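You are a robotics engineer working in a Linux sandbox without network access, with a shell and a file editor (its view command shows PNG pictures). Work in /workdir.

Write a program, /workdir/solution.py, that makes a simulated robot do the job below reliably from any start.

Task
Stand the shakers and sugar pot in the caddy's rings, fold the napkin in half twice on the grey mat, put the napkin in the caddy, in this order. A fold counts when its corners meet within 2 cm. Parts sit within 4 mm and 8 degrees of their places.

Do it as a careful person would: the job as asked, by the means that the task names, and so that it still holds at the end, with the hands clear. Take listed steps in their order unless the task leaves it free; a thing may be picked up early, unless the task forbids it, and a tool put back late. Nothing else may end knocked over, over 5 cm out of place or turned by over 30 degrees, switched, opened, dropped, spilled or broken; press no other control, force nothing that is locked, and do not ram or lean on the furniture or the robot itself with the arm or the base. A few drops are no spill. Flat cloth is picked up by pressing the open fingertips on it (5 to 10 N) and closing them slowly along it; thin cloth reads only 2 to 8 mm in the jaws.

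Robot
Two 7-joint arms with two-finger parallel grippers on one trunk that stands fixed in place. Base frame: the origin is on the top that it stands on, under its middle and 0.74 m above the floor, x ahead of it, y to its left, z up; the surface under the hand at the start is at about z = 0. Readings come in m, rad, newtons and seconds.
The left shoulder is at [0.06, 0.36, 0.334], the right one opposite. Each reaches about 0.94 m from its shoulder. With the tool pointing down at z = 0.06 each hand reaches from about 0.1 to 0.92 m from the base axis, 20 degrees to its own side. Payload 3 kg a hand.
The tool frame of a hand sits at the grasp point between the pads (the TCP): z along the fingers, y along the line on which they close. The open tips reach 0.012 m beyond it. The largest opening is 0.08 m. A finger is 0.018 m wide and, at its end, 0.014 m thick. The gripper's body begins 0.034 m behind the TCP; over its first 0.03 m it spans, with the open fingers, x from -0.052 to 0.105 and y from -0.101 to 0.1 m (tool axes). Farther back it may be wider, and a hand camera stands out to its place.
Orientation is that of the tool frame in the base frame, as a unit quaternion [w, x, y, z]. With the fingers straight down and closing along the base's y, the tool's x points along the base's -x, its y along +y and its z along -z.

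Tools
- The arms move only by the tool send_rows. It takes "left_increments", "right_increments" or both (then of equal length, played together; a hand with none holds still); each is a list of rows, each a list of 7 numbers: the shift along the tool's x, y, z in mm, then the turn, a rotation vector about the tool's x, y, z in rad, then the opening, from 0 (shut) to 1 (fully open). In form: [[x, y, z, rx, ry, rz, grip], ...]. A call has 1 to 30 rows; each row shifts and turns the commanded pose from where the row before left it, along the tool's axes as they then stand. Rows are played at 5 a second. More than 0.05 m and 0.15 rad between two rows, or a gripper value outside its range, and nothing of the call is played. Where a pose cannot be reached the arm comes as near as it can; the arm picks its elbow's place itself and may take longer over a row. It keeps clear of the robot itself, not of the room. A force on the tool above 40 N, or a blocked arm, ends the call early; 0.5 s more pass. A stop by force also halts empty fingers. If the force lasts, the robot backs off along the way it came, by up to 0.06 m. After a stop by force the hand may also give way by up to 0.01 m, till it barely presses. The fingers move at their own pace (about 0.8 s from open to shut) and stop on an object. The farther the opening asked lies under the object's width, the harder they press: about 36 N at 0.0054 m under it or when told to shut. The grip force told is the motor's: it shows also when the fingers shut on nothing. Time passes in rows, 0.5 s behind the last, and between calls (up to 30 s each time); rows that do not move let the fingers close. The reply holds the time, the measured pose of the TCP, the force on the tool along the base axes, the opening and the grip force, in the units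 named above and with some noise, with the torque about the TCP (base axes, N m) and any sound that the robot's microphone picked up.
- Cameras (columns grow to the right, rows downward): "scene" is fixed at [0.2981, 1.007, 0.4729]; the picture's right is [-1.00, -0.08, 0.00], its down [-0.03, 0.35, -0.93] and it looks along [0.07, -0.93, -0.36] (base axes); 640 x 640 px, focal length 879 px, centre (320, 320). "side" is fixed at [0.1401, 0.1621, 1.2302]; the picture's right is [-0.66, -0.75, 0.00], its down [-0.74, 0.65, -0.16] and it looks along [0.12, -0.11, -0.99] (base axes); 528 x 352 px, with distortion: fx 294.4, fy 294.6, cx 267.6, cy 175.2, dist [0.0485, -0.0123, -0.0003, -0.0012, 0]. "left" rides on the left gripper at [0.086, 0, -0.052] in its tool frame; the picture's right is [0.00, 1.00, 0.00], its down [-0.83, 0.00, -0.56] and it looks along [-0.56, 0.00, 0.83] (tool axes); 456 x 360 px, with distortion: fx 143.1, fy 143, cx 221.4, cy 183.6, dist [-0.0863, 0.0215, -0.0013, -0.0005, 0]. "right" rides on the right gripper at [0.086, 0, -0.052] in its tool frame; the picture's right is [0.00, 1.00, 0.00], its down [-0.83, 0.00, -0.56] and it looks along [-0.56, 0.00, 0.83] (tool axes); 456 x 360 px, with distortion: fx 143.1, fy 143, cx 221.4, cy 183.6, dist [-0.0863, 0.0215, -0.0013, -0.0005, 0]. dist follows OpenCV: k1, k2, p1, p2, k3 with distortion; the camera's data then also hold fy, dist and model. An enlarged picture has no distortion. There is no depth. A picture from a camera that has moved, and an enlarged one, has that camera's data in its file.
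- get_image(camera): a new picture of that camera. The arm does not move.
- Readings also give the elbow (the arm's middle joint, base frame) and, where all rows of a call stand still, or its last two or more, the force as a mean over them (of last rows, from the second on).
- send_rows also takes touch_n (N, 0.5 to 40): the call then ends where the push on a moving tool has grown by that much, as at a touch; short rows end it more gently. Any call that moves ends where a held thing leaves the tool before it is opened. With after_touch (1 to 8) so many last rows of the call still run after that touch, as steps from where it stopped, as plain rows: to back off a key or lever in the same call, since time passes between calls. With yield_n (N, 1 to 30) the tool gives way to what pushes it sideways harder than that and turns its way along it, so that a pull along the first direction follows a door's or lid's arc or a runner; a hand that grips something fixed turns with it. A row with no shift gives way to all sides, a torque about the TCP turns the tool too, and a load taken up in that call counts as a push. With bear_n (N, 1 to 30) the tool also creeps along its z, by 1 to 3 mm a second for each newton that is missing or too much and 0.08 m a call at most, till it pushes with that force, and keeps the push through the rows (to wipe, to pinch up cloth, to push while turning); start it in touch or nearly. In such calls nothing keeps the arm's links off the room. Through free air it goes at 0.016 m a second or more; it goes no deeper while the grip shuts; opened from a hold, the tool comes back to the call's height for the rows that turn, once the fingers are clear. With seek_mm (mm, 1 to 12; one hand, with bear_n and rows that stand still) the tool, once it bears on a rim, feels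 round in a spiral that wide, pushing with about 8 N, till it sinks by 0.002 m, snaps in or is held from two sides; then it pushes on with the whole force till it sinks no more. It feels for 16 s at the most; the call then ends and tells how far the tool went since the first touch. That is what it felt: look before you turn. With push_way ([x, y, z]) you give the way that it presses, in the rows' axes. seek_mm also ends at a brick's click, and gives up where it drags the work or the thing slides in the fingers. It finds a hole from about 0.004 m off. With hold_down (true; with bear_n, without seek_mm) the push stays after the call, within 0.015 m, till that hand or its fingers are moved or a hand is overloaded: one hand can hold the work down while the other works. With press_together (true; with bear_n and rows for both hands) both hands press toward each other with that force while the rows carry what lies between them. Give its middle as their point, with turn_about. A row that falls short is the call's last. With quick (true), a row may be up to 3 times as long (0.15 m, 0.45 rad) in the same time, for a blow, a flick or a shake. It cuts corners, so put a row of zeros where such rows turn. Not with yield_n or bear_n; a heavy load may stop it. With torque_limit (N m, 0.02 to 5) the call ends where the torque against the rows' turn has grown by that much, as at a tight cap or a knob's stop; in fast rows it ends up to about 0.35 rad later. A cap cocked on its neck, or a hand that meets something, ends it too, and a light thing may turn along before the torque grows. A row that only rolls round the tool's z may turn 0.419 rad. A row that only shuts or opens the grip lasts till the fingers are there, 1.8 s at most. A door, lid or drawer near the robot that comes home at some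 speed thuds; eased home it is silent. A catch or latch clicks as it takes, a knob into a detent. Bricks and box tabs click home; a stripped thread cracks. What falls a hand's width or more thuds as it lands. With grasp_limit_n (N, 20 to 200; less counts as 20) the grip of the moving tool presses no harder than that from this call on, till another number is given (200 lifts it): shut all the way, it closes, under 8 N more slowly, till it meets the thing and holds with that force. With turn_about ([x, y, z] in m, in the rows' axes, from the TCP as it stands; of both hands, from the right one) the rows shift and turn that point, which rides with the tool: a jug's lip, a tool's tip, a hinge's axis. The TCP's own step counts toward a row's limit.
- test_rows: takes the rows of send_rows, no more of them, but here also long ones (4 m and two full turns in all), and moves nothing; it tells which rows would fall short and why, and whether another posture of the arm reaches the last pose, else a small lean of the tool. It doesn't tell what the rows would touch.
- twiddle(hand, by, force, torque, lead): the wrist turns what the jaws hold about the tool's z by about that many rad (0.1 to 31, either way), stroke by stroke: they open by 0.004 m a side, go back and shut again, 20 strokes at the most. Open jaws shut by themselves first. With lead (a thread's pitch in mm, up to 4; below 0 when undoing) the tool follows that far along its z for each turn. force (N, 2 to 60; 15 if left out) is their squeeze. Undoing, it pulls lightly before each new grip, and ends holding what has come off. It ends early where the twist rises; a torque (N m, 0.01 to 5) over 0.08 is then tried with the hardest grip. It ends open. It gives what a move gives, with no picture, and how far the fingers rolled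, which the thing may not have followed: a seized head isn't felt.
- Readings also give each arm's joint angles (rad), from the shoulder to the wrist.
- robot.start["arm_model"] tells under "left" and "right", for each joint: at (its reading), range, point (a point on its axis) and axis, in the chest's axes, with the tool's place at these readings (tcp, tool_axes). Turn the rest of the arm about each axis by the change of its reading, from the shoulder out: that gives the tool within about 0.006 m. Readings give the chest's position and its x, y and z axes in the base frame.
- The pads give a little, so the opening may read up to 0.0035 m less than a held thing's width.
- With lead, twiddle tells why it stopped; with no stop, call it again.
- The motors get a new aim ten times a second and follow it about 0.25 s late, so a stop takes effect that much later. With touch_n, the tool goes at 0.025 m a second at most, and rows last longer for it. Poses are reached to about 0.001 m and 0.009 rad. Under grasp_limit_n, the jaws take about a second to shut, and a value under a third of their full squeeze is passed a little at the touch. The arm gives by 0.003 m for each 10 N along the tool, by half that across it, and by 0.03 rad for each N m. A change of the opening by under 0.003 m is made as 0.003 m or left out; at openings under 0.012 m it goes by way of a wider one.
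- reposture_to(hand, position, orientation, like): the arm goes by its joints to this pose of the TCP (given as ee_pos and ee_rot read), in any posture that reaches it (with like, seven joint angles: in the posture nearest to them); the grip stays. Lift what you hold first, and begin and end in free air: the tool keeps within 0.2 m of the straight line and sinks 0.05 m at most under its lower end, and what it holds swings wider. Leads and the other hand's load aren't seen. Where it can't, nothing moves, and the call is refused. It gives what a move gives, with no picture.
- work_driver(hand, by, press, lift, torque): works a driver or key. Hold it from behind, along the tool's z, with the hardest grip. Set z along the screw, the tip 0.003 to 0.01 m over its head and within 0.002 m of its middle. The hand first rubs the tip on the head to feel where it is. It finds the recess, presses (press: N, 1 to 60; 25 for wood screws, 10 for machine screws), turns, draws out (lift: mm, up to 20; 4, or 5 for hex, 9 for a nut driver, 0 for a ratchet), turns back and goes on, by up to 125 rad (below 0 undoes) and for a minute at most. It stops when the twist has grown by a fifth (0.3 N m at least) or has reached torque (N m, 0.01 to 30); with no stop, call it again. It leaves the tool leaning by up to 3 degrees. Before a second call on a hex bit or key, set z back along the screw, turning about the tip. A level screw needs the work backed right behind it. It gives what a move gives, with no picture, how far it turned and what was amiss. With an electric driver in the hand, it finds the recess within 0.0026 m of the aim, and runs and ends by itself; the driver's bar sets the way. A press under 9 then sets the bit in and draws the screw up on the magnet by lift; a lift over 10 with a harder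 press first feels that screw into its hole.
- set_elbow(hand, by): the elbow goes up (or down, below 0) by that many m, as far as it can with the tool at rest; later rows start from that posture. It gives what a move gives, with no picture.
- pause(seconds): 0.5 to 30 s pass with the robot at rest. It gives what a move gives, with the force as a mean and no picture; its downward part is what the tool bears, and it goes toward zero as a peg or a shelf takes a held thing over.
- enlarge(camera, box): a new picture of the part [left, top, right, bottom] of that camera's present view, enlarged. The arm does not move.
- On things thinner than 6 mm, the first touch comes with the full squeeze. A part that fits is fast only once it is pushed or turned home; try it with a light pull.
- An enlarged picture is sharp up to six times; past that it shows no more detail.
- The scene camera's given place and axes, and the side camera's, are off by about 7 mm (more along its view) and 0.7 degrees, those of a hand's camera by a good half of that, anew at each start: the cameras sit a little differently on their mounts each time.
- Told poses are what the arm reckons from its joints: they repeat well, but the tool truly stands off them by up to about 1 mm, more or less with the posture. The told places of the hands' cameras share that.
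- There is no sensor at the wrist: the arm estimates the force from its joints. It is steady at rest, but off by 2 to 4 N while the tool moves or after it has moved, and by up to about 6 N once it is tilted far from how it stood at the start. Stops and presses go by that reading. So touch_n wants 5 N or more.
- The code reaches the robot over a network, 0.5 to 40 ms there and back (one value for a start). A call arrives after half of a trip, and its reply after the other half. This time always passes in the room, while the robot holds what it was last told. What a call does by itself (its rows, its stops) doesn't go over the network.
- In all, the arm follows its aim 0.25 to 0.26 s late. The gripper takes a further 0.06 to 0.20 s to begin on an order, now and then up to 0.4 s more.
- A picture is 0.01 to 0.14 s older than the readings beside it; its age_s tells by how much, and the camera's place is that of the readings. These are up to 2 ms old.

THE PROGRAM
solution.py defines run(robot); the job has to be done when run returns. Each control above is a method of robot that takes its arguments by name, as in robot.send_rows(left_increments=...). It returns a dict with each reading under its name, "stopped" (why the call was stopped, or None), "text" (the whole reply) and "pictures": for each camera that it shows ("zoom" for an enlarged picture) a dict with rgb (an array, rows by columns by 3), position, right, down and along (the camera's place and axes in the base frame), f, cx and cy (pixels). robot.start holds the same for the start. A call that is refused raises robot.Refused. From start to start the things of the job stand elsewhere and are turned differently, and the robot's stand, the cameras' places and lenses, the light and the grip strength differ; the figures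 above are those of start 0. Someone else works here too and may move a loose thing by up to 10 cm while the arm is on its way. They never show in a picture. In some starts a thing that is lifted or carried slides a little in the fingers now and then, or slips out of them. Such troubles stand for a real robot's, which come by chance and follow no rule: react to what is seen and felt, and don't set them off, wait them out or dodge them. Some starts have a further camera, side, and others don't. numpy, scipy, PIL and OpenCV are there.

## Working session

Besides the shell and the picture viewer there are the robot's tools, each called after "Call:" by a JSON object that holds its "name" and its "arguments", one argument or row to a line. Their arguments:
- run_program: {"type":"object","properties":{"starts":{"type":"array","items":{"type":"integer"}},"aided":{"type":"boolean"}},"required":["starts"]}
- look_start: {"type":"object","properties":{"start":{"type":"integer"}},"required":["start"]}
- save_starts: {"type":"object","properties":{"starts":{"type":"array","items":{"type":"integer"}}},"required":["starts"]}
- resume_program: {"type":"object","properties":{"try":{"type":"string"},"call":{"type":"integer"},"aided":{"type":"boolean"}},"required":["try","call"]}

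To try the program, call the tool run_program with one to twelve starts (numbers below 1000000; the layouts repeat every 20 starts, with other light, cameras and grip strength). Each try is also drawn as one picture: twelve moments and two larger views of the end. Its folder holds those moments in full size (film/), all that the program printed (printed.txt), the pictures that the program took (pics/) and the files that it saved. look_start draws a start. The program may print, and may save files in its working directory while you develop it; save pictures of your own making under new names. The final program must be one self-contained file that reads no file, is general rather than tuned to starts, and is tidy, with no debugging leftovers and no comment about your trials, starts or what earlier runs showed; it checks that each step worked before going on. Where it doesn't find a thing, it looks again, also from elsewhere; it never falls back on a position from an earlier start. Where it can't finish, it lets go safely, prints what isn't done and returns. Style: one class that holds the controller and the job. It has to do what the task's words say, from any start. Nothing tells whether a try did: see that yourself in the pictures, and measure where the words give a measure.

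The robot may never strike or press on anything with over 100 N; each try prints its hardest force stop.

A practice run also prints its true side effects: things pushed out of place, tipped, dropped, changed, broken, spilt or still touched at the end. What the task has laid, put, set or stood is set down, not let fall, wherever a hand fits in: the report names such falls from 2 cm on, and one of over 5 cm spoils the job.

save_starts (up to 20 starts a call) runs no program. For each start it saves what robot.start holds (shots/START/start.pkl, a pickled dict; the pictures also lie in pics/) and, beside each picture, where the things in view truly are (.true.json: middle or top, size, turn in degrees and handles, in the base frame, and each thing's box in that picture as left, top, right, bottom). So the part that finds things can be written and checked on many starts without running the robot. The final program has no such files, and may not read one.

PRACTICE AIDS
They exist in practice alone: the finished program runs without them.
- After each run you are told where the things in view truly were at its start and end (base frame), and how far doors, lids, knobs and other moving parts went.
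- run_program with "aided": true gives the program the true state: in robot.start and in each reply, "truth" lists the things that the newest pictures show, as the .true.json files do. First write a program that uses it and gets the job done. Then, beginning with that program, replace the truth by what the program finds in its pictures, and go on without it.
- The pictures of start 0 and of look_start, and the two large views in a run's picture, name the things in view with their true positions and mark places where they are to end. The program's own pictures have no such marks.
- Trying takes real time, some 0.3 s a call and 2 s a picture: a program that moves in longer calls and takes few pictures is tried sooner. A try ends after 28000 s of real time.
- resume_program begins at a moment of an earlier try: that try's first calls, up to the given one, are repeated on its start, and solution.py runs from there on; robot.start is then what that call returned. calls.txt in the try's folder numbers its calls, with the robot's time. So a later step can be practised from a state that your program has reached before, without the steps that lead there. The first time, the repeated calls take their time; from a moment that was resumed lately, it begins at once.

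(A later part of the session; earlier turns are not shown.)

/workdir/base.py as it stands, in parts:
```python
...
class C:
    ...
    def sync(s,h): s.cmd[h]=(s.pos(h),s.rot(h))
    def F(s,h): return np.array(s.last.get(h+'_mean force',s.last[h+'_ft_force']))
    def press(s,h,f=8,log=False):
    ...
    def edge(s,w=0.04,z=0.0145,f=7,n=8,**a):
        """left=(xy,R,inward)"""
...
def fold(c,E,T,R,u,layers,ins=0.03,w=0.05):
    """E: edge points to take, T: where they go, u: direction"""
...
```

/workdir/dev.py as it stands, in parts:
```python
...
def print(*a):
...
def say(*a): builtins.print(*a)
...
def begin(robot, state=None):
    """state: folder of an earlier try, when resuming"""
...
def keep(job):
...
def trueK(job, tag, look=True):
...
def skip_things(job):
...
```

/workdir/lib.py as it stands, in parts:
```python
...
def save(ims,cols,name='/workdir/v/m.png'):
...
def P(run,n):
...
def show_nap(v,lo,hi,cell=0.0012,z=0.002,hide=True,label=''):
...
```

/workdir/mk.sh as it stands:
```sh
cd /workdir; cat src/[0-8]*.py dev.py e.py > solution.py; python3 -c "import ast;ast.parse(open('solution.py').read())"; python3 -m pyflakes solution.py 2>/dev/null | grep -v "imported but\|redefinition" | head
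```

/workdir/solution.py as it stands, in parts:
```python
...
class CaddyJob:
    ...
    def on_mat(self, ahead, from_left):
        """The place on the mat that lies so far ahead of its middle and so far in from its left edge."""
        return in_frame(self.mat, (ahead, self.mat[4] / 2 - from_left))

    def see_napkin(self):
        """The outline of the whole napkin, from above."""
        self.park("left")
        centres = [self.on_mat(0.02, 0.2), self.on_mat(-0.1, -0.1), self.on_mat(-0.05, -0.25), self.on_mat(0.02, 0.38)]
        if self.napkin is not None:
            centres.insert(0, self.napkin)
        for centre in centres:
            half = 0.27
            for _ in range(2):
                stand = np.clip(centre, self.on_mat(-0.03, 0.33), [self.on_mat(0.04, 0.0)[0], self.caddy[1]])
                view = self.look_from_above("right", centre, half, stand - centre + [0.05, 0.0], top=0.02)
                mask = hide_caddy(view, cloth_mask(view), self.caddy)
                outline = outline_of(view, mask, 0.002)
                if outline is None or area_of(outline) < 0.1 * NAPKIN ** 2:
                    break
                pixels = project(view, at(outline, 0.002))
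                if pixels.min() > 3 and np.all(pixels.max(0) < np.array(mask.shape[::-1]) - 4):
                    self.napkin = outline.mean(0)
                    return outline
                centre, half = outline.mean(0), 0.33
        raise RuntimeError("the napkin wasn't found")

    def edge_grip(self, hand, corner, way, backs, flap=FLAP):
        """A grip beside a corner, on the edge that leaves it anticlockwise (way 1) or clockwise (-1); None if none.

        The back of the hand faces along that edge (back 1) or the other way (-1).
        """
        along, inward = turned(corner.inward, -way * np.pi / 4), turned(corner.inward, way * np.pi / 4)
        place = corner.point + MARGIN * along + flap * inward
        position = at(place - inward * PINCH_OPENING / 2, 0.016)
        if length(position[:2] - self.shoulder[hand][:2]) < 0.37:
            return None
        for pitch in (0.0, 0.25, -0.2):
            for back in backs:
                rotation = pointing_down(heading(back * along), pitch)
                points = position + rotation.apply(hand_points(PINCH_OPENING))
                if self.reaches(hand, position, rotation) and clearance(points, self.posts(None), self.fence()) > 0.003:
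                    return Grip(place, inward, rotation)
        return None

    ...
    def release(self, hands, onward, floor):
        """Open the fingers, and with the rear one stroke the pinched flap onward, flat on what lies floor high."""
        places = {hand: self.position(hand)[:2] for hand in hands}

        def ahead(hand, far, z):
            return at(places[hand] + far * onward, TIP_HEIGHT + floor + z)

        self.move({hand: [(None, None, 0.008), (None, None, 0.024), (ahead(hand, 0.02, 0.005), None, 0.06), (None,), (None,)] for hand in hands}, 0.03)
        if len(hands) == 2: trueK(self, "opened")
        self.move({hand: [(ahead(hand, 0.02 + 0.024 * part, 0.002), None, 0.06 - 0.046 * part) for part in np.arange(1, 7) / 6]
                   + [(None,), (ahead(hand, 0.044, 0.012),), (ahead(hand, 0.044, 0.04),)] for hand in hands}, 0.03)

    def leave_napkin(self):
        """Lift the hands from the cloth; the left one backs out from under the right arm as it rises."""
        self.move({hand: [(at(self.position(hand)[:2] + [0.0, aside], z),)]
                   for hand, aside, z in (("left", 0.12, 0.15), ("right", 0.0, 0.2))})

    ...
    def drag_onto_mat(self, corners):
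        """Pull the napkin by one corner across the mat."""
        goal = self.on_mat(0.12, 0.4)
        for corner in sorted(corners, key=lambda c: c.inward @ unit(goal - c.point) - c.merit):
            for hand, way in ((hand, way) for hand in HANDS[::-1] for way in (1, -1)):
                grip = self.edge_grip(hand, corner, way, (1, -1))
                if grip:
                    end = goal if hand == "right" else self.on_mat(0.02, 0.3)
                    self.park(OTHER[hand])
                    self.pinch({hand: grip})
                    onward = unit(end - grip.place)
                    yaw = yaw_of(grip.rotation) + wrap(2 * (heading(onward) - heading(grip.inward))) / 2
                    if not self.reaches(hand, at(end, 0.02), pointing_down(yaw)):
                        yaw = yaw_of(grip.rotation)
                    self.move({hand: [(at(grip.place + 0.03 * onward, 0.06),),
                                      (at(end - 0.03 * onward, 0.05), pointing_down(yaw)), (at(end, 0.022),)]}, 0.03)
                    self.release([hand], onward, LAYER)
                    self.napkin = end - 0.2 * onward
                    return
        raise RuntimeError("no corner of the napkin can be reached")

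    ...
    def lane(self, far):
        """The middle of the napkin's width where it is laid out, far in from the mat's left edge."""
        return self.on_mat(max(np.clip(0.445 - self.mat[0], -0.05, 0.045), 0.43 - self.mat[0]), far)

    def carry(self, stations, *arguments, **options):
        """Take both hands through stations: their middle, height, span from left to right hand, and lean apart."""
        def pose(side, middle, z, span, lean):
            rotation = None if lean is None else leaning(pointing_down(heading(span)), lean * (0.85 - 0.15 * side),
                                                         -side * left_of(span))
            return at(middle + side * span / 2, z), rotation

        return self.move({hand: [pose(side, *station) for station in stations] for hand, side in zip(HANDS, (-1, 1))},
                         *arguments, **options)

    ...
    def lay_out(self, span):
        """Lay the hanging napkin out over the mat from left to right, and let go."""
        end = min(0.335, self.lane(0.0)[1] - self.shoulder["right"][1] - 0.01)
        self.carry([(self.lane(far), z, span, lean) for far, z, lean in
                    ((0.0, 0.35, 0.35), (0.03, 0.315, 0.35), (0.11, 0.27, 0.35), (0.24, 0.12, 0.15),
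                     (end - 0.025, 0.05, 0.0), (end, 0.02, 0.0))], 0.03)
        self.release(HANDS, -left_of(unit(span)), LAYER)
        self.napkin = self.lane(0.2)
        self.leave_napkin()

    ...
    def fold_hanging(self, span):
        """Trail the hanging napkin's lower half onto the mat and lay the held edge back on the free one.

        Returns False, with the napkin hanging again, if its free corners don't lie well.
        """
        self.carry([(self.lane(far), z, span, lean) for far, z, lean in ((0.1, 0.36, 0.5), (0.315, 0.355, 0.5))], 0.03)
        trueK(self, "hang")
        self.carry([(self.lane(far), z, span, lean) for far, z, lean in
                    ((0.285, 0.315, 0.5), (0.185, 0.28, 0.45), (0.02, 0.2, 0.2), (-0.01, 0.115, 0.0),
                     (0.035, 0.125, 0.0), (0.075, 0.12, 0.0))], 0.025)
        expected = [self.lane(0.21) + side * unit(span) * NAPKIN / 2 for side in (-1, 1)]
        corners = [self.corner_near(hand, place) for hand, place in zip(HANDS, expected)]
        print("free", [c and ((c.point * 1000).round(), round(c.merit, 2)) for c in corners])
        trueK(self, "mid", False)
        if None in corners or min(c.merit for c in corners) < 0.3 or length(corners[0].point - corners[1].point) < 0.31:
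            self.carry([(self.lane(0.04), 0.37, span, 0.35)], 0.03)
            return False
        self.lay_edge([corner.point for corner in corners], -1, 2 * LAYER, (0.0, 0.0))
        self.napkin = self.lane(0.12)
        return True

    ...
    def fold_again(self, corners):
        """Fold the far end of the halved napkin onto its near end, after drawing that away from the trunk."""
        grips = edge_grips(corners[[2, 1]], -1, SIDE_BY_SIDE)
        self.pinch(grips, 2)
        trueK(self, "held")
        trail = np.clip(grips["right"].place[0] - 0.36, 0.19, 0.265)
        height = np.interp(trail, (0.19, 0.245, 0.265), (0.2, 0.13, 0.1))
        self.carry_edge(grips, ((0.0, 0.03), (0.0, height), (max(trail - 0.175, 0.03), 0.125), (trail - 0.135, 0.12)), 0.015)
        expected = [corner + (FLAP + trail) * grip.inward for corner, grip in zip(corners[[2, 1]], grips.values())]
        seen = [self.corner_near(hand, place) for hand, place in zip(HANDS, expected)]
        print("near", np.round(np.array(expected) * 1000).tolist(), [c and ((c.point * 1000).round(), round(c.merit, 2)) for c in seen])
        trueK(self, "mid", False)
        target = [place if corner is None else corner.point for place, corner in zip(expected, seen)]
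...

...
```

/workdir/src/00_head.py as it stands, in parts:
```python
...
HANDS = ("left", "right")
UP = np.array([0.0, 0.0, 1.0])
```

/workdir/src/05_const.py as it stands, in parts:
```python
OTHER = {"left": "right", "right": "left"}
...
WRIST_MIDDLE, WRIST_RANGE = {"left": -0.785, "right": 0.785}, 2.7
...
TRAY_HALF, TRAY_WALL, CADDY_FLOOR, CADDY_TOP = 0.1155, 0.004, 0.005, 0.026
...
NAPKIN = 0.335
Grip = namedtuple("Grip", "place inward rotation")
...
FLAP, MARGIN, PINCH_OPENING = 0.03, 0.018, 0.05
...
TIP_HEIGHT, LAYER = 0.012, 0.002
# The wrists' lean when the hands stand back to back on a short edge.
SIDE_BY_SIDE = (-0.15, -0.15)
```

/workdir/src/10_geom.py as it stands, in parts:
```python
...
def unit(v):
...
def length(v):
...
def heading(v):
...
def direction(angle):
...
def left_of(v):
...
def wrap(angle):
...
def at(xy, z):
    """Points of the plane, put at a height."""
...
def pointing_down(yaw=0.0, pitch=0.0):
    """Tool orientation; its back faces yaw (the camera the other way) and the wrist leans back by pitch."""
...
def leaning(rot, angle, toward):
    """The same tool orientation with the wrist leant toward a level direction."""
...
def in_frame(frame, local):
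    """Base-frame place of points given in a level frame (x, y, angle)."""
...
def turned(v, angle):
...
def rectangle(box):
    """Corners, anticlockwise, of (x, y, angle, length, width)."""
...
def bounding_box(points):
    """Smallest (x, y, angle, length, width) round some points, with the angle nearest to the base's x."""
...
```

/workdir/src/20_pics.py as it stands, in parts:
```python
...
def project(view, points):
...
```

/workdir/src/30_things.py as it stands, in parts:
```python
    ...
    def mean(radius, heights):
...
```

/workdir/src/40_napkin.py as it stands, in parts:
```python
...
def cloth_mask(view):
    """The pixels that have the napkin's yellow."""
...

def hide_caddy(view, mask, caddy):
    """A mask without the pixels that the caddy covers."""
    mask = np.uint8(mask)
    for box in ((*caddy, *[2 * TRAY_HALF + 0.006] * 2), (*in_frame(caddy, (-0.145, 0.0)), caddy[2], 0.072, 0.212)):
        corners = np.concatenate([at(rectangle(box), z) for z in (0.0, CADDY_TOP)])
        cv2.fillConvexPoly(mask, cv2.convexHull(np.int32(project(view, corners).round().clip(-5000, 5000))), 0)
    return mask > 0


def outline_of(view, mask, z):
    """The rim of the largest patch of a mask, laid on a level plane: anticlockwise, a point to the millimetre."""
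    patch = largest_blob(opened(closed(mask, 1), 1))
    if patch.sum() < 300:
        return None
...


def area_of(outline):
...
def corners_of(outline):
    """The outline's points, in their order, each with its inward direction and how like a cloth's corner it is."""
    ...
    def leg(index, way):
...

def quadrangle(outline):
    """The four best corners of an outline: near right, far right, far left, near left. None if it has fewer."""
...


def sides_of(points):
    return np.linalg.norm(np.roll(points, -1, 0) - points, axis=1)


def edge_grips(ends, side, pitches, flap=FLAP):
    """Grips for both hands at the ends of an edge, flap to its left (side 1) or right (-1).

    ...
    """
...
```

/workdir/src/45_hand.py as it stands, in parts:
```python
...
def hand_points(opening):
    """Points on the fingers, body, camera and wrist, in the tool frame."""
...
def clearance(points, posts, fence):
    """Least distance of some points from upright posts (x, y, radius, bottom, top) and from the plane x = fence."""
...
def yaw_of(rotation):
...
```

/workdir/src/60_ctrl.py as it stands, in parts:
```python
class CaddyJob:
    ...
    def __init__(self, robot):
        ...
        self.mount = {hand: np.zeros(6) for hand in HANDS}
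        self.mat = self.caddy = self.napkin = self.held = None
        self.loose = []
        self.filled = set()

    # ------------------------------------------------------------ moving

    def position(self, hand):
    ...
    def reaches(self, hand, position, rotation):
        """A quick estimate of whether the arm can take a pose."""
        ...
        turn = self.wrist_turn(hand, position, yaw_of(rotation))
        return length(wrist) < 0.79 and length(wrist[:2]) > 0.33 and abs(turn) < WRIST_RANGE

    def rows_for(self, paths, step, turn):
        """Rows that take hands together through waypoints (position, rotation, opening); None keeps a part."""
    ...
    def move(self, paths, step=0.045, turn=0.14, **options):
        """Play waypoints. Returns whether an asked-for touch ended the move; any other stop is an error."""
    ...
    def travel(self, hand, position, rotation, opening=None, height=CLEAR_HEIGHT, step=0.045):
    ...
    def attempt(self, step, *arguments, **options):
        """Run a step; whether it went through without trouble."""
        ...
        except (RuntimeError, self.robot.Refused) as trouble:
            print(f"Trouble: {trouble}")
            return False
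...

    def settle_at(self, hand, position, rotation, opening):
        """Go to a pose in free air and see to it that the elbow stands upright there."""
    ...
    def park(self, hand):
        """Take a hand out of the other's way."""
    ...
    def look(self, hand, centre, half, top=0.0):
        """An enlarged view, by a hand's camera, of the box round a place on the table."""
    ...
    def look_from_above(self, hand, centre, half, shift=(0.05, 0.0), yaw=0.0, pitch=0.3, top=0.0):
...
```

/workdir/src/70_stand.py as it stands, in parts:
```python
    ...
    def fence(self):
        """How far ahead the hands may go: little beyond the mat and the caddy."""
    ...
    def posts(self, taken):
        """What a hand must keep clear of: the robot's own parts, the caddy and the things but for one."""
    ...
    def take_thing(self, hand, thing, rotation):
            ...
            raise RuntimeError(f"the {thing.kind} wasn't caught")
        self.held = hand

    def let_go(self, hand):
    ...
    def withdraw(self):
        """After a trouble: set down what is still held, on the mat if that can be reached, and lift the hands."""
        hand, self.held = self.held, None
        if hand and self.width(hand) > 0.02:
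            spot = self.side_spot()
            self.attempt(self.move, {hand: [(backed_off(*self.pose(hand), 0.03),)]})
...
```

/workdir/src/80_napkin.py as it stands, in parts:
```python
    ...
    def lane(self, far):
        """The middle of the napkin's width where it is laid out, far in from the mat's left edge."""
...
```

View /workdir/v/m.png

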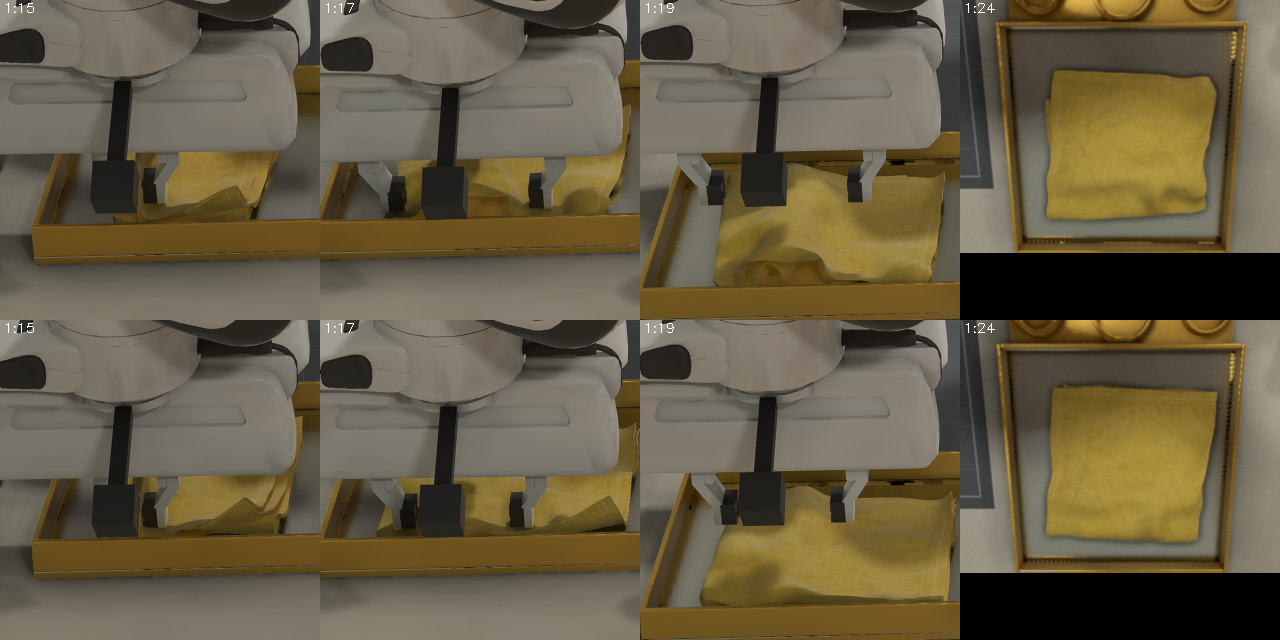

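```bash
cd /workdir
cat > e.py <<'EOF'
@guarded
def run(robot):
    job=begin(robot,'/workdir/runs/032_start13'); self=job
    span=job.position('right')[:2]-job.position('left')[:2]; say(job.position('left'),job.position('right'))
    def pose(side,x,far,z,ll,lr,pitch):
        middle=np.array([x,job.lane(far)[1]])
        r=leaning(pointing_down(heading(span),pitch if side<0 else 0), ll if side<0 else lr, -side*left_of(span))
        return at(middle+side*span/2,z),r
    for x in (0.39,0.41,0.43):
      for ll,lr in ((0.5,0.35),(0.7,0.35)):
        out=[]
        for pitch in (0,0.2,0.4):
          s=''
          for far in (0.295,0.315,0.335):
            st=[(far,0.355,1),(far-0.03,0.315,1),(far-0.13,0.28,0.9),(0.02,0.2,0.4),(0.075,0.12,0),(far-0.15,0.04,0),(far-0.09,0.02,0)]
            rows,_=job.rows_for({h:[pose(side,x,f,z,ll*k,lr*k,pitch*max(k,0.5)) for f,z,k in st] for h,side in zip(HANDS,(-1,1))},0.2,0.6)
            t=job.robot.test_rows(**{h+'_increments':rows[h].tolist() for h in HANDS})['text']
            import re
            s+=(' ok' if 'fall short' not in t else ' r'+','.join(sorted(set(re.findall(r'row (\d+)',t)))))
          out.append(s)
        say(x,ll,lr,' | '.join(out))
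EOF
sh mk.sh
```

```text
(no output)
```

Call:
{"name": "resume_program", "arguments": {
  "try": "032_start13",
  "call": 55
}}

```text
start 13: the program ran to its end; ended at 118 s after 55 calls; force stops 0; side effects: spring napkin is still touched; picture: runs/049_start13/film.png
truly, at the start (base frame, m): shaker middle [0.132, 0.218, 0.037], turned 95.0 degrees; shaker middle [0.311, 0.205, 0.037], turned 75.0 degrees; sugar pot middle [0.24, 0.234, 0.037], turned 127.0 degrees; napkin middle [0.226, 0.058, 0.014], its own corners [[0.169, 0.137, 0.001], [0.14, -0.019, 0.001], [0.301, -0.028, 0.001], [0.303, 0.155, 0.001]], 30% lying open; grey mat top [0.35, -0.335, 0.0], turned 90.0 degrees; caddy top [0.525, 0.075, 0.005], turned 90.0 degrees; caddy middle [0.494, 0.075, 0.013], turned 90.0 degrees
truly, at the end (base frame, m): shaker middle [0.132, 0.218, 0.037], turned 95.0 degrees; shaker middle [0.311, 0.205, 0.037], turned 75.0 degrees; sugar pot middle [0.24, 0.234, 0.037], turned 127.0 degrees; napkin middle [0.437, -0.087, 0.214], its own corners [[0.257, -0.088, 0.358], [0.602, -0.081, 0.358], [0.589, -0.086, 0.053], [0.285, -0.117, 0.056]], 7% lying open; caddy top [0.525, 0.075, 0.005], turned 90.0 degrees; caddy middle [0.494, 0.075, 0.013], turned 90.0 degrees
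[ 0.2758 -0.0842  0.3703] [ 0.5844 -0.0839  0.3697]
0.39 0.5 0.35  r3 r3,5 r3,5 |  ok r8 r9 |  ok r8 r9
0.39 0.7 0.35  r3 r3 r3 |  ok r8 r9 |  ok r8 r9
0.41 0.5 0.35  ok ok r9 |  ok ok r9 |  ok ok ok
0.41 0.7 0.35  ok ok r9 |  ok ok r9 |  ok ok ok
0.43 0.5 0.35  ok ok ok |  ok ok ok |  ok ok ok
0.43 0.7 0.35  ok ok ok |  ok ok ok |  ok ok ok
```

```bash
cd /workdir && cp src/80_napkin.py /tmp/80_old.py && cp src/40_napkin.py /tmp/40_old.py && python3 - <<'EOF'
p='src/40_napkin.py'; s=open(p).read()
a=s.index("def hide_caddy"); b=s.index("def outline_of")
s=s[:a]+'''def hide_caddy(view, mask, caddy):
    """A mask without the pixels that the caddy's rings and walls cover, or their mirror image in its floor."""
    mask, side = np.uint8(mask), 2 * TRAY_HALF + 0.006
    boxes = [(*in_frame(caddy, (-0.145, 0.0)), caddy[2], 0.072, 0.212)]
    boxes += [(*caddy[:2] + (TRAY_HALF - TRAY_WALL / 2) * direction(angle), angle, TRAY_WALL + 0.006, side)
              for angle in caddy[2] + np.arange(4) * np.pi / 2]
    for box in boxes:
        corners = np.concatenate([at(rectangle(box), z) for z in (2 * CADDY_FLOOR - CADDY_TOP, CADDY_TOP)])
        cv2.fillConvexPoly(mask, cv2.convexHull(np.int32(project(view, corners).round().clip(-5000, 5000))), 0)
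    return mask > 0


'''+s[b:]
a=s.index("def quadrangle"); b=s.index("def sides_of")
s=s[:a]+'''def corner_toward(outline, outward):
    """Where the edges meet at the corner that lies farthest in a direction, whatever the tip itself does."""
    tip = np.argmax(outline @ outward)
    legs = [outline[(tip + way * np.arange(14, 60)) % len(outline)] for way in (1, -1)]
    ways = [unit(leg[-15:].mean(0) - leg[:15].mean(0)) for leg in legs]
    if abs(ways[0] @ ways[1]) > 0.6:
        return outline[tip]
    reach = np.linalg.solve(np.array([ways[0], -ways[1]]).T, legs[1].mean(0) - legs[0].mean(0))[0]
    return legs[0].mean(0) + reach * ways[0]


def quadrangle(outline):
    """The corners of a folded napkin: near right, far right, far left, near left."""
    angle = bounding_box(outline)[2]
    return np.array([corner_toward(outline, direction(angle + k * np.pi / 4)) for k in (-3, -1, 1, 3)])


'''+s[b:]
open(p,'w').write(s)
EOF
cat > t.py <<'EOF'
from lib import *
def K(v): return [np.array(t['own_corners']) for t in v['picture']['truth'] if t['name']=='napkin'][0]
for run,n in (('032_start1',70),('032_start5',70),('032_start7',70),('032_start13',69),('034_start1',21)):
    v=P(run,n); m=hide_caddy(v,cloth_mask(v),v['picture']['caddy']); o=outline_of(v,m,0.004); Q=quadrangle(o)
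    print(run,(Q*1000).round().astype(int).tolist(),(sides_of(Q)*1000).round(),round(area_of(o)/area_of(Q),3),(K(v)*1000).round().astype(int).tolist())
ims=[]
for run,n in (('043_start1',21),('044_start1',21),('048_start1',24),('034_start1',38)):
    v=P(run,n); c=v['picture']['caddy'][:2]; ims.append(show_nap(v,c-0.14,c+0.14,0.001,0.012))
save(ims,4)
EOF
python3 t.py
```

```text
032_start1 [[294, -243], [624, -236], [637, -72], [290, -77]] [331. 165. 347. 166.] 0.98 [[296, -237, 17], [622, -221, 16], [622, -235, 1], [295, -232, 2]]
032_start5 [[288, -230], [615, -230], [630, -69], [284, -69]] [328. 162. 345. 160.] 1.034 [[287, -226, 12], [615, -219, 14], [617, -230, 1], [290, -232, 1]]
032_start7 [[289, -235], [609, -232], [631, -70], [285, -69]] [320. 164. 346. 166.] 1.018 [[295, -228, 17], [614, -217, 17], [616, -231, 2], [289, -229, 1]]
032_start13 [[272, -283], [599, -272], [614, -112], [265, -117]] [326. 161. 349. 166.] 1.007 [[288, -281, 16], [598, -266, 14], [601, -274, 1], [274, -280, 7]]
034_start1 [[336, -244], [501, -251], [512, -78], [350, -72]] [165. 173. 162. 173.] 0.975 [[337, -239, 10], [342, -220, 15], [352, -227, 15], [336, -227, 3]]
```

View /workdir/v/m.png

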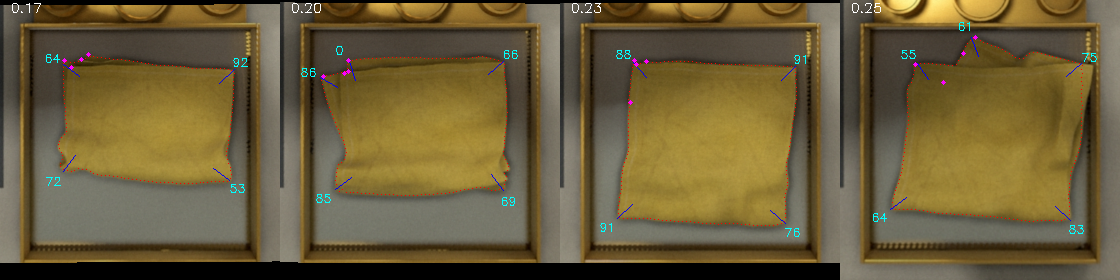

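```bash
cd /workdir && python3 - <<'EOF'
p='src/05_const.py'; s=open(p).read()
a=s.index("# The wrists' lean")
s=s[:a]+'''# The left and right wrists' pitch when the hands stand back to back on a short edge.
BACK_TO_BACK = (0.0, -0.18)
# How far beyond the left and right hand a corner comes to lie, in the first and the second fold.
THROW = ((0.032, 0.021), (0.028, 0.026))
# All four layers are pinched with both fingertips on the cloth, STUB from the fold.
STUB, STACK_OPENING = 0.02, 0.06
'''
open(p,'w').write(s)

p='src/40_napkin.py'; s=open(p).read()
a=s.index("def edge_grips")
s=s[:a]+'''def is_folded(outline, folds):
    """Whether an outline is that of the napkin folded in half once or twice, with its corners together."""
    corners = quadrangle(outline)
    excess = sides_of(corners) - NAPKIN * np.array([1 / folds, 0.5] * 2)
    print("shape", folds, (corners * 1000).round().astype(int).tolist(), (excess * 1000).round(), round(area_of(outline) / area_of(corners), 3))
    return -0.03 < excess.min() and excess.max() < 0.025 and abs(area_of(outline) / area_of(corners) - 1) < 0.1


def edge_grips(ends, flaps):
    """Grips for the left and right hand at the ends of an edge, each by its flap to the edge's right.

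    On a short edge the hands stand back to back.
    """
    along = unit(ends[1] - ends[0])
    inward = -left_of(along)
    if length(ends[1] - ends[0]) > 0.25:
        rotations = [pointing_down(heading(along))] * 2
    else:
        rotations = [pointing_down(heading(back * along), pitch) for back, pitch in zip((1, -1), BACK_TO_BACK)]
    return {hand: Grip(end + way * MARGIN * along + flap * inward, inward, rotation)
            for hand, end, way, flap, rotation in zip(HANDS, ends, (1, -1), flaps, rotations)}
'''
open(p,'w').write(s)

p='src/60_ctrl.py'; s=open(p).read()
s=s.replace("        self.filled = set()\n","        self.filled = set()\n        self.folds = 0\n        self.tried = []\n")
s=s.replace('''        return length(wrist) < 0.79 and length(wrist[:2]) > 0.33 and abs(turn) < WRIST_RANGE''',
'''        apart = length((position - self.shoulder[OTHER[hand]])[:2])
        return length(wrist) < 0.79 and length(wrist[:2]) > 0.33 and abs(turn) < WRIST_RANGE and apart > 0.26''')
open(p,'w').write(s)
EOF
cat > src/80_napkin.py <<'EOF'

    # ------------------------------------------------------------ handling cloth

    def on_mat(self, ahead, from_left):
        """The place on the mat that lies so far ahead of its middle and so far in from its left edge."""
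        return in_frame(self.mat, (ahead, self.mat[4] / 2 - from_left))

    def lane(self, far):
        """The middle of the napkin's width where it is laid out, far in from the mat's left edge."""
        return self.on_mat(max(0.04, 0.412 - self.mat[0]), far)

    def cloth_in(self, view, z):
        return outline_of(view, hide_caddy(view, cloth_mask(view), self.caddy), z)

    def see_napkin(self):
        """The outline of the whole napkin, from above."""
        self.park("left")
        centres = [self.on_mat(-0.1, -0.1), self.on_mat(0.02, 0.2), self.caddy[:2], self.on_mat(-0.05, -0.25),
                   self.on_mat(0.02, 0.38)]
        for centre in centres if self.napkin is None else [self.napkin] + centres:
            for half in (0.27, 0.33):
                stand = np.clip(centre, self.on_mat(-0.03, 0.33), [self.on_mat(0.1, 0.0)[0], self.caddy[1]])
                view = self.look_from_above("right", centre, half, stand - centre + [0.05, 0.0], top=0.02)
                z = LAYER * (1 + self.folds)
                outline = self.cloth_in(view, z)
                if outline is None or area_of(outline) < 0.08 * NAPKIN ** 2:
                    break
                pixels, centre = project(view, at(outline, z)), outline.mean(0)
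                if pixels.min() > 3 and np.all(pixels.max(0) < np.array(view["rgb"].shape[1::-1]) - 4):
                    self.napkin = centre
                    trueK(self, "seen%d" % self.folds, False)
                    return outline
        raise RuntimeError("the napkin wasn't found")

    def edge_grip(self, hand, corner, way, backs):
        """A grip beside a corner, on the edge that leaves it anticlockwise (way 1) or clockwise (-1); None if none.

        The back of the hand faces along that edge (back 1) or the other way (-1).
        """
        along, inward = turned(corner.inward, -way * np.pi / 4), turned(corner.inward, way * np.pi / 4)
        place = corner.point + MARGIN * along + FLAP * inward
        position = at(place - inward * PINCH_OPENING / 2, 0.016)
        if length(position[:2] - self.shoulder[hand][:2]) < 0.37:
            return None
        for pitch in (0.0, 0.25, -0.2):
            for back in backs:
                rotation = pointing_down(heading(back * along), pitch)
                points = position + rotation.apply(hand_points(PINCH_OPENING))
                if self.reaches(hand, position, rotation) and clearance(points, self.posts(None), self.fence()) > 0.003:
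                    return Grip(place, inward, rotation)
        return None

    def pinch(self, grips, layers, opening=PINCH_OPENING, edge=True):
        """Press the open fingertips on the cloth and close them slowly along it.

        At an edge the inner fingertip stays on the cloth while the outer one comes in over the mat.
        """
        slides = {hand: edge * opening / 2 * at(grip.inward, 0.0) for hand, grip in grips.items()}
        starts = {hand: at(grip.place, TIP_HEIGHT + LAYER * layers) - slides[hand] for hand, grip in grips.items()}
        rotations = {hand: leaning(grip.rotation, edge * 0.02 * layers, -grip.inward) for hand, grip in grips.items()}
        if len(grips) == 2:
            self.settle_at("right", at(starts["right"], 0.18), rotations["right"], opening)
        for hand in list(grips)[:1]:
            self.travel(hand, at(starts[hand], 0.1), rotations[hand], opening, 0.13)
        self.move({hand: [(starts[hand] + z * UP,) for z in (0.04, 0.02, 0.008, 0.004, 0.002)] for hand in grips})
        self.held = list(grips)
        for rests in (3, 0, 0):
            left = {hand: min(1.0, self.width(hand) / opening) for hand in grips}
            parts = np.linspace(0, 1, 2 + int(max(left.values()) * opening / 0.0065))[1:]
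            if self.attempt(self.move, {
                    hand: [(None,)] * rests + [(self.position(hand) + part * left[hand] * slides[hand], None,
                                                (1 - part) * left[hand] * opening) for part in parts] for hand in grips},
                    bear_n=7 if edge else 8, grasp_limit_n=200):
                break
        self.move({hand: [(self.position(hand) + z * UP,) for z in (0.006, 0.014)] for hand in grips})
        print("pinch", [(self.position(hand), self.width(hand)) for hand in grips])
        self.check_hold()

    def holds_cloth(self, hand):
        return self.opening[hand] == 0 and self.width(hand) > 0.0006

    def check_hold(self):
        if not all(self.holds_cloth(hand) for hand in self.held):
            raise RuntimeError("the napkin isn't in the fingers")

    def carry(self, grips, stations, step=0.015):
        """Take the hands through stations: how far inward of their grips, and how high."""
        self.move({hand: [(at(grip.place + inward * grip.inward, z), grip.rotation) for inward, z in stations]
                   for hand, grip in grips.items()}, step)
        self.check_hold()

    def release(self, onward, floor):
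        """Open the fingers, and with the rear one stroke the pinched flap onward, flat on what lies floor high."""
        stroke = [(0.0, 0.005, 0.008), (0.0, 0.005, 0.024)] + [(0.02, 0.005, 0.06)] * 3
        stroke += [(0.02 + 0.024 * part, 0.002, 0.06 - 0.046 * part) for part in np.arange(1, 7) / 6]
        stroke += [(0.044, z, 0.014) for z in (0.002, 0.012, 0.04)]
        self.move({hand: [(at(self.position(hand)[:2] + far * onward, TIP_HEIGHT + floor + z), None, opening)
                          for far, z, opening in stroke] for hand in self.held}, 0.03)
        self.leave_napkin()

    def leave_napkin(self):
        """Lift the hands from the cloth; the left one backs out from under the right arm as it rises."""
        hands, self.held = self.held, []
        self.move({hand: [(at(self.position(hand)[:2] + [0.0, aside], z),)]
                   for hand, aside, z in (("left", 0.12, 0.17), ("right", 0.0, 0.2)) if hand in hands})

    # ------------------------------------------------------------ spreading the napkin

    def novelty(self, point):
        return -0.35 * sum(length(point - place) < 0.04 for place in self.tried)

    def drag_onto_mat(self, corners):
        """Pull the napkin by one corner across the mat."""
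        goal = self.on_mat(0.12, 0.4)
        for corner in sorted(corners, key=lambda c: c.inward @ unit(goal - c.point) - c.merit - self.novelty(c.point)):
            for hand, way in ((hand, way) for hand in HANDS[::-1] for way in (1, -1)):
                grip = self.edge_grip(hand, corner, way, (1, -1))
                if grip:
                    end = goal if hand == "right" else self.on_mat(0.02, 0.3)
                    self.tried.append(corner.point)
                    self.park(OTHER[hand])
                    self.pinch({hand: grip}, 1)
                    onward = unit(end - grip.place)
                    yaw = yaw_of(grip.rotation) + wrap(2 * (heading(onward) - heading(grip.inward))) / 2
                    if not self.reaches(hand, at(end, 0.02), pointing_down(yaw)):
                        yaw = yaw_of(grip.rotation)
                    self.move({hand: [(at(grip.place + 0.03 * onward, 0.06),),
                                      (at(end - 0.03 * onward, 0.05), pointing_down(yaw)), (at(end, 0.019),)]}, 0.03)
                    self.napkin, self.tried = end - 0.2 * onward, []
                    self.release(onward, LAYER)
                    return
        raise RuntimeError("no corner of the napkin can be reached")

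    def corner_pair(self, corners, rim):
        """The two corners likeliest to be neighbours, and grips for both hands at them; None if there are none."""
        pairs = []
        for first in corners:
            for second in corners:
                span = length(second.point - first.point)
                way = 1 if (second.index - first.index) % rim < rim / 2 else -1
                if 0.23 < span < NAPKIN + 0.035 and unit(second.point - first.point) @ unit([1.0, -1.0]) > -0.35:
                    grips = {"left": self.edge_grip("left", first, way, (1,)),
                             "right": self.edge_grip("right", second, -way, (-1,))}
                    merit = sum(corner.merit + self.novelty(corner.point) for corner in (first, second))
                    if all(grips.values()):
                        pairs.append((merit + 3 * min(span, NAPKIN), (first, second), grips))
        return max(pairs, key=lambda pair: pair[0])[1:] if pairs else None

    def swing(self, stations, *arguments, **options):
        """Take both hands through stations: their middle, height, span from left to right hand, and lean apart."""
        def pose(side, middle, z, span, lean):
            rotation = None if lean is None else leaning(pointing_down(heading(span)), lean * (0.85 - 0.15 * side),
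                                                         -side * left_of(span))
            return at(middle + side * span / 2, z), rotation

        self.move({hand: [pose(side, *station) for station in stations] for hand, side in zip(HANDS, (-1, 1))},
                  *arguments, **options)
        self.check_hold()

    def hang(self, grips):
        """Lift the napkin by two pinched corners and pull it taut over the mat's left edge. Returns the hands' span."""
        across, start = direction(self.mat[2]), self.lane(0.02)
        span = grips["right"].place - grips["left"].place
        middle, width = grips["left"].place + span / 2, min(length(span), NAPKIN - 0.045) - 0.003
        aside = middle + [0.0, max(0.0, start[1] - 0.07 - grips["left"].place[1])]
        self.swing([(middle, 0.05, span, None), (aside, 0.18, span, None),
                    ((aside + start) / 2, 0.28, width * unit(unit(span) + across), 0.2),
                    (start, 0.37, width * across, 0.35)], 0.035)
        self.swing([(start, 0.37, (NAPKIN - 0.02) * across, None)], touch_n=5)
        span = (length(self.position("right") - self.position("left")) - 0.004) * across
        print("span", span, [self.reading[hand + "_ft_force"] for hand in HANDS])
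        return span

    def lay_out(self, span):
        """Lay the hanging napkin out over the mat from left to right, and let go."""
        end = min(0.335, self.lane(0.0)[1] - self.shoulder["right"][1] - 0.01)
        self.swing([(self.lane(far), z, span, lean) for far, z, lean in
                    ((0.0, 0.35, 0.35), (0.03, 0.315, 0.35), (0.11, 0.27, 0.35), (0.24, 0.12, 0.15),
                     (end - 0.025, 0.05, 0.0), (end, 0.019, 0.0))], 0.03)
        self.napkin = self.lane(0.2)
        self.tried = [self.lane(end + FLAP) + side * span / 2 for side in (-1, 1)]
        self.release(-left_of(unit(span)), LAYER)

    # ------------------------------------------------------------ folding

    def corners_near(self, expected):
        """The ends of the napkin's free edge, each as the hand on its side sees it; None if they don't lie well."""
        along, found = unit(expected[1] - expected[0]), []
        for hand, place, side in zip(HANDS, expected, (-1, 1)):
            outline = self.cloth_in(self.look(hand, place, 0.11), LAYER)
            if outline is None:
                return None
            corners = [corner for corner in corners_of(outline) if length(corner.point - place) < 0.06]
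            point = corner_toward(outline, side * along - left_of(along))
            print("free", hand, (place * 1000).round(), (point * 1000).round(), [((c.point * 1000).round(), round(c.merit, 2)) for c in corners])
            if length(point - place) > 0.06 or max((corner.merit for corner in corners), default=0) < 0.2:
                return None
            found.append(point)
        trueK(self, "mid", False)
        return found if length(found[1] - found[0]) > 0.92 * length(expected[1] - expected[0]) else None

    def lay_edge(self, target):
        """Bring the held edge down, from the top of its arc, on the ends of the free edge, and let go."""
        ends, floor = edge_grips(target, -np.array(THROW[self.folds])), 2 * LAYER * (self.folds + 1)
        self.carry(ends, ((-0.06, 0.09), (-0.015, 0.04), (0.0, TIP_HEIGHT + floor + 0.005)))
        trueK(self, "laid")
        self.folds += 1
        self.napkin = np.mean(target, 0) - NAPKIN / 4 * ends["left"].inward
        self.release(ends["left"].inward, floor)

    def fold_hanging(self, span):
        """Trail the hanging napkin's lower half onto the mat and lay the held edge back on the free one.

        Returns False, with the napkin hanging again, if its free corners don't lie well.
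        """
        far = min(0.33, self.lane(0.0)[1] - self.shoulder["right"][1] + 0.02)
        self.swing([(self.lane(far - back), z, span, lean) for back, z, lean in
                    ((0.215, 0.36, 0.5), (0.0, 0.355, 0.5), (0.03, 0.315, 0.5), (0.13, 0.28, 0.45), (0.295, 0.2, 0.2),
                     (0.325, 0.115, 0.0), (0.28, 0.125, 0.0), (0.225, 0.11, 0.0))], 0.026)
        target = self.corners_near([self.lane(far - 0.105) + side * unit(span) * NAPKIN / 2 for side in (-1, 1)])
        if target is None:
            self.swing([(self.lane(0.04), 0.37, span, 0.35)], 0.03)
            return False
        self.lay_edge(target)
        return True

    def fold_once(self, outline):
        """Bring the napkin a stage nearer to its first fold: onto the mat, spread out, or folded."""
        corners = corners_of(outline)
        share = area_of(outline) / NAPKIN ** 2
        print("open", round(share, 2), [((c.point * 1000).round().astype(int).tolist(), round(c.merit, 2)) for c in corners])
        pair = self.corner_pair(corners, len(outline)) if share > 0.33 else None
        if pair is None:
            return self.drag_onto_mat(corners)
        (first, second), grips = pair
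        clean = (min(first.merit, second.merit) > 0.45 and length(second.point - first.point) > NAPKIN - 0.025
                 and grips["left"].inward[1] < -0.8)
        self.tried += [first.point, second.point]
        self.pinch(grips, 1 if clean else 2.5)
        span = self.hang(grips)
        if not (clean and (self.fold_hanging(span) or self.fold_hanging(span))):
            self.lay_out(span)

    def fold_again(self, corners):
        """Fold the far end of the halved napkin onto its near end, after drawing that away from the trunk."""
        grips = edge_grips(corners[[2, 1]], (FLAP, FLAP))
        self.pinch(grips, 2)
        trueK(self, "held")
        trail = np.clip(grips["right"].place[0] - 0.355, 0.19, 0.265)
        height = np.interp(trail, (0.19, 0.245, 0.265), (0.205, 0.14, 0.11))
        self.carry(grips, ((0.0, 0.03), (0.0, height), (max(trail - 0.175, 0.03), 0.125), (trail - 0.12, 0.11)))
        near, inward = corners[[3, 0]], grips["right"].inward
        target = self.corners_near(near - ((near - grips["right"].place) @ inward - trail)[:, None] * inward)
        if target is None:
            raise RuntimeError("the near end of the napkin doesn't lie well")
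        self.lay_edge(target)

    def put_in_caddy(self, corners):
        """Lift the folded napkin beside its last fold, trail it into the tray and draw the pinched pleat open."""
        grips = edge_grips(corners[[2, 1]], [STUB + STACK_OPENING / 2] * 2)
        half = length(grips["left"].place - grips["right"].place) / 2 + MARGIN
        ends = edge_grips([in_frame(self.caddy, (0.027, side * half - 0.004)) for side in (1, -1)], (0.0, 0.0))
        self.pinch(grips, 3, STACK_OPENING, edge=False)
        trueK(self, "held")
        self.carry(grips, ((0.0, 0.04), (0.0, 0.2)), 0.02)
        self.carry(ends, ((0.1, 0.2),), 0.025)
        self.carry(ends, ((0.11, 0.125), (0.065, 0.093), (0.02, 0.05), (-0.004, 0.04), (0.0, 0.024)), 0.012)
        trueK(self, "laid")
        self.move({hand: [(None,)] * 4 + [(self.position(hand) - at(end.inward, 0.0) * part * 0.02, None,
                                           part * STACK_OPENING) for part in np.arange(1, 13) / 12]
                   for hand, end in ends.items()}, bear_n=7)
        self.move({hand: [(self.position(hand) + z * UP,) for z in (0.006, 0.06)] for hand in HANDS})
        self.napkin = self.caddy[:2]
        self.leave_napkin()

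    def in_caddy(self, outline):
        """Whether an outline is that of the folded napkin, lying within the tray's walls."""
        box = bounding_box(outline)
        reach = np.abs(turned(outline - self.caddy[:2], -self.caddy[2])).max()
        print("tray", box, reach, area_of(outline) / NAPKIN ** 2)
        return reach < TRAY_HALF + 0.003 and area_of(outline) > max(0.14 * NAPKIN ** 2, 0.75 * box[3] * box[4])

    def serve_napkin(self):
        for _ in range(20):
            try:
                outline = self.see_napkin()
                if self.folds == 2 and self.in_caddy(outline):
                    return
                if self.folds and not is_folded(outline, self.folds):
                    self.folds = 0
                if self.folds == 0:
                    self.fold_once(outline)
                else:
                    keep(self)
                    (self.fold_again, self.put_in_caddy)[self.folds - 1](quadrangle(outline))
            except RuntimeError as trouble:
                print(f"Trouble: {trouble}")
                raise
        raise RuntimeError("the napkin isn't folded and in the caddy")
EOF
python3 - <<'EOF'
p='/workdir/src/70_stand.py'; s=open(p).read()
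s=s.replace("        self.held = hand\n","        self.held = [hand]\n").replace("        self.held = None\n","        self.held = []\n")
s=s.replace("""        hand, self.held = self.held, None
        if hand and self.width(hand) > 0.02:
""","""        hands, self.held = self.held, []
        for hand in (hand for hand in hands if self.width(hand) > 0.02):
""")
open(p,'w').write(s)
p='/workdir/src/60_ctrl.py'; s=open(p).read()
s=s.replace("self.mat = self.caddy = self.napkin = self.held = None\n        self.loose = []\n","self.mat = self.caddy = self.napkin = None\n        self.loose, self.held = [], []\n")
open(p,'w').write(s)
EOF
cat > e.py <<'EOF'
@guarded
def run(robot):
    job=begin(robot); skip_things(job); job.serve_napkin()
EOF
cat > ks.py <<'EOF'
# ks.py run-prefix... : corner offsets (mm) from the lowest corner at each stage
import sys,glob,re,ast,numpy as np
for pre in sys.argv[1:]:
    for d in sorted(glob.glob(f'/workdir/runs/{pre}*'),key=lambda d:(d[:17],int(d.split('start')[1]))):
        L=open(d+'/log.txt').read().split('\n'); out=[]; S={}
        for l in L:
            m=re.search(r'K (seen\d) (\[\[.*\]\])',l)
            if m: S.setdefault(m.group(1),[]).append(np.array(ast.literal_eval(m.group(2))))
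        f=lambda v:'(%3d%4d%3d)'%tuple(v)
        s='%-12s n%d'%(d[14:],len(S.get('seen0',[])))
        for K in S.get('seen1',[])[-1:]:
            o=np.argsort(K[:,0]); g=[]
            for a,b in (o[:2],o[2:]):
                if K[a,2]<K[b,2]: a,b=b,a
                g.append(K[a]-K[b]); 
                s+=' '+f(K[a]-K[b])
            order=[o[:2][np.argmin(K[o[:2],2])],o[:2][np.argmax(K[o[:2],2])],o[2:][np.argmax(K[o[2:],2])],o[2:][np.argmin(K[o[2:],2])]]
            if len(set(order))<4: order=list(o)
            for K2 in S.get('seen2',[])[-2:]:
                D=K2[:,None]-K2[None]
                s+=' |'+''.join(f(K2[i]-K2[order[0]]) for i in order[1:])+' %2d/%2d'%(np.linalg.norm(D[...,:2],axis=2).max(),np.linalg.norm(D,axis=2).max())
        tr=[l for l in L if 'Trouble' in l]
        print(s, ' '.join(t.split('Trouble:')[0]+t.split('Trouble:')[1][:70] for t in tr[:3]))
EOF
sh mk.sh; grep -n "held" src/70_stand.py
```

```text
74:        A standing thing goes into a ring. A fallen one is stood up on the mat if it is held steeply enough,
151:        self.held = [hand]
155:        self.held = []
238:        """After a trouble: set down what is still held, on the mat if that can be reached, and lift the hands."""
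239:        hands, self.held = self.held, []
```

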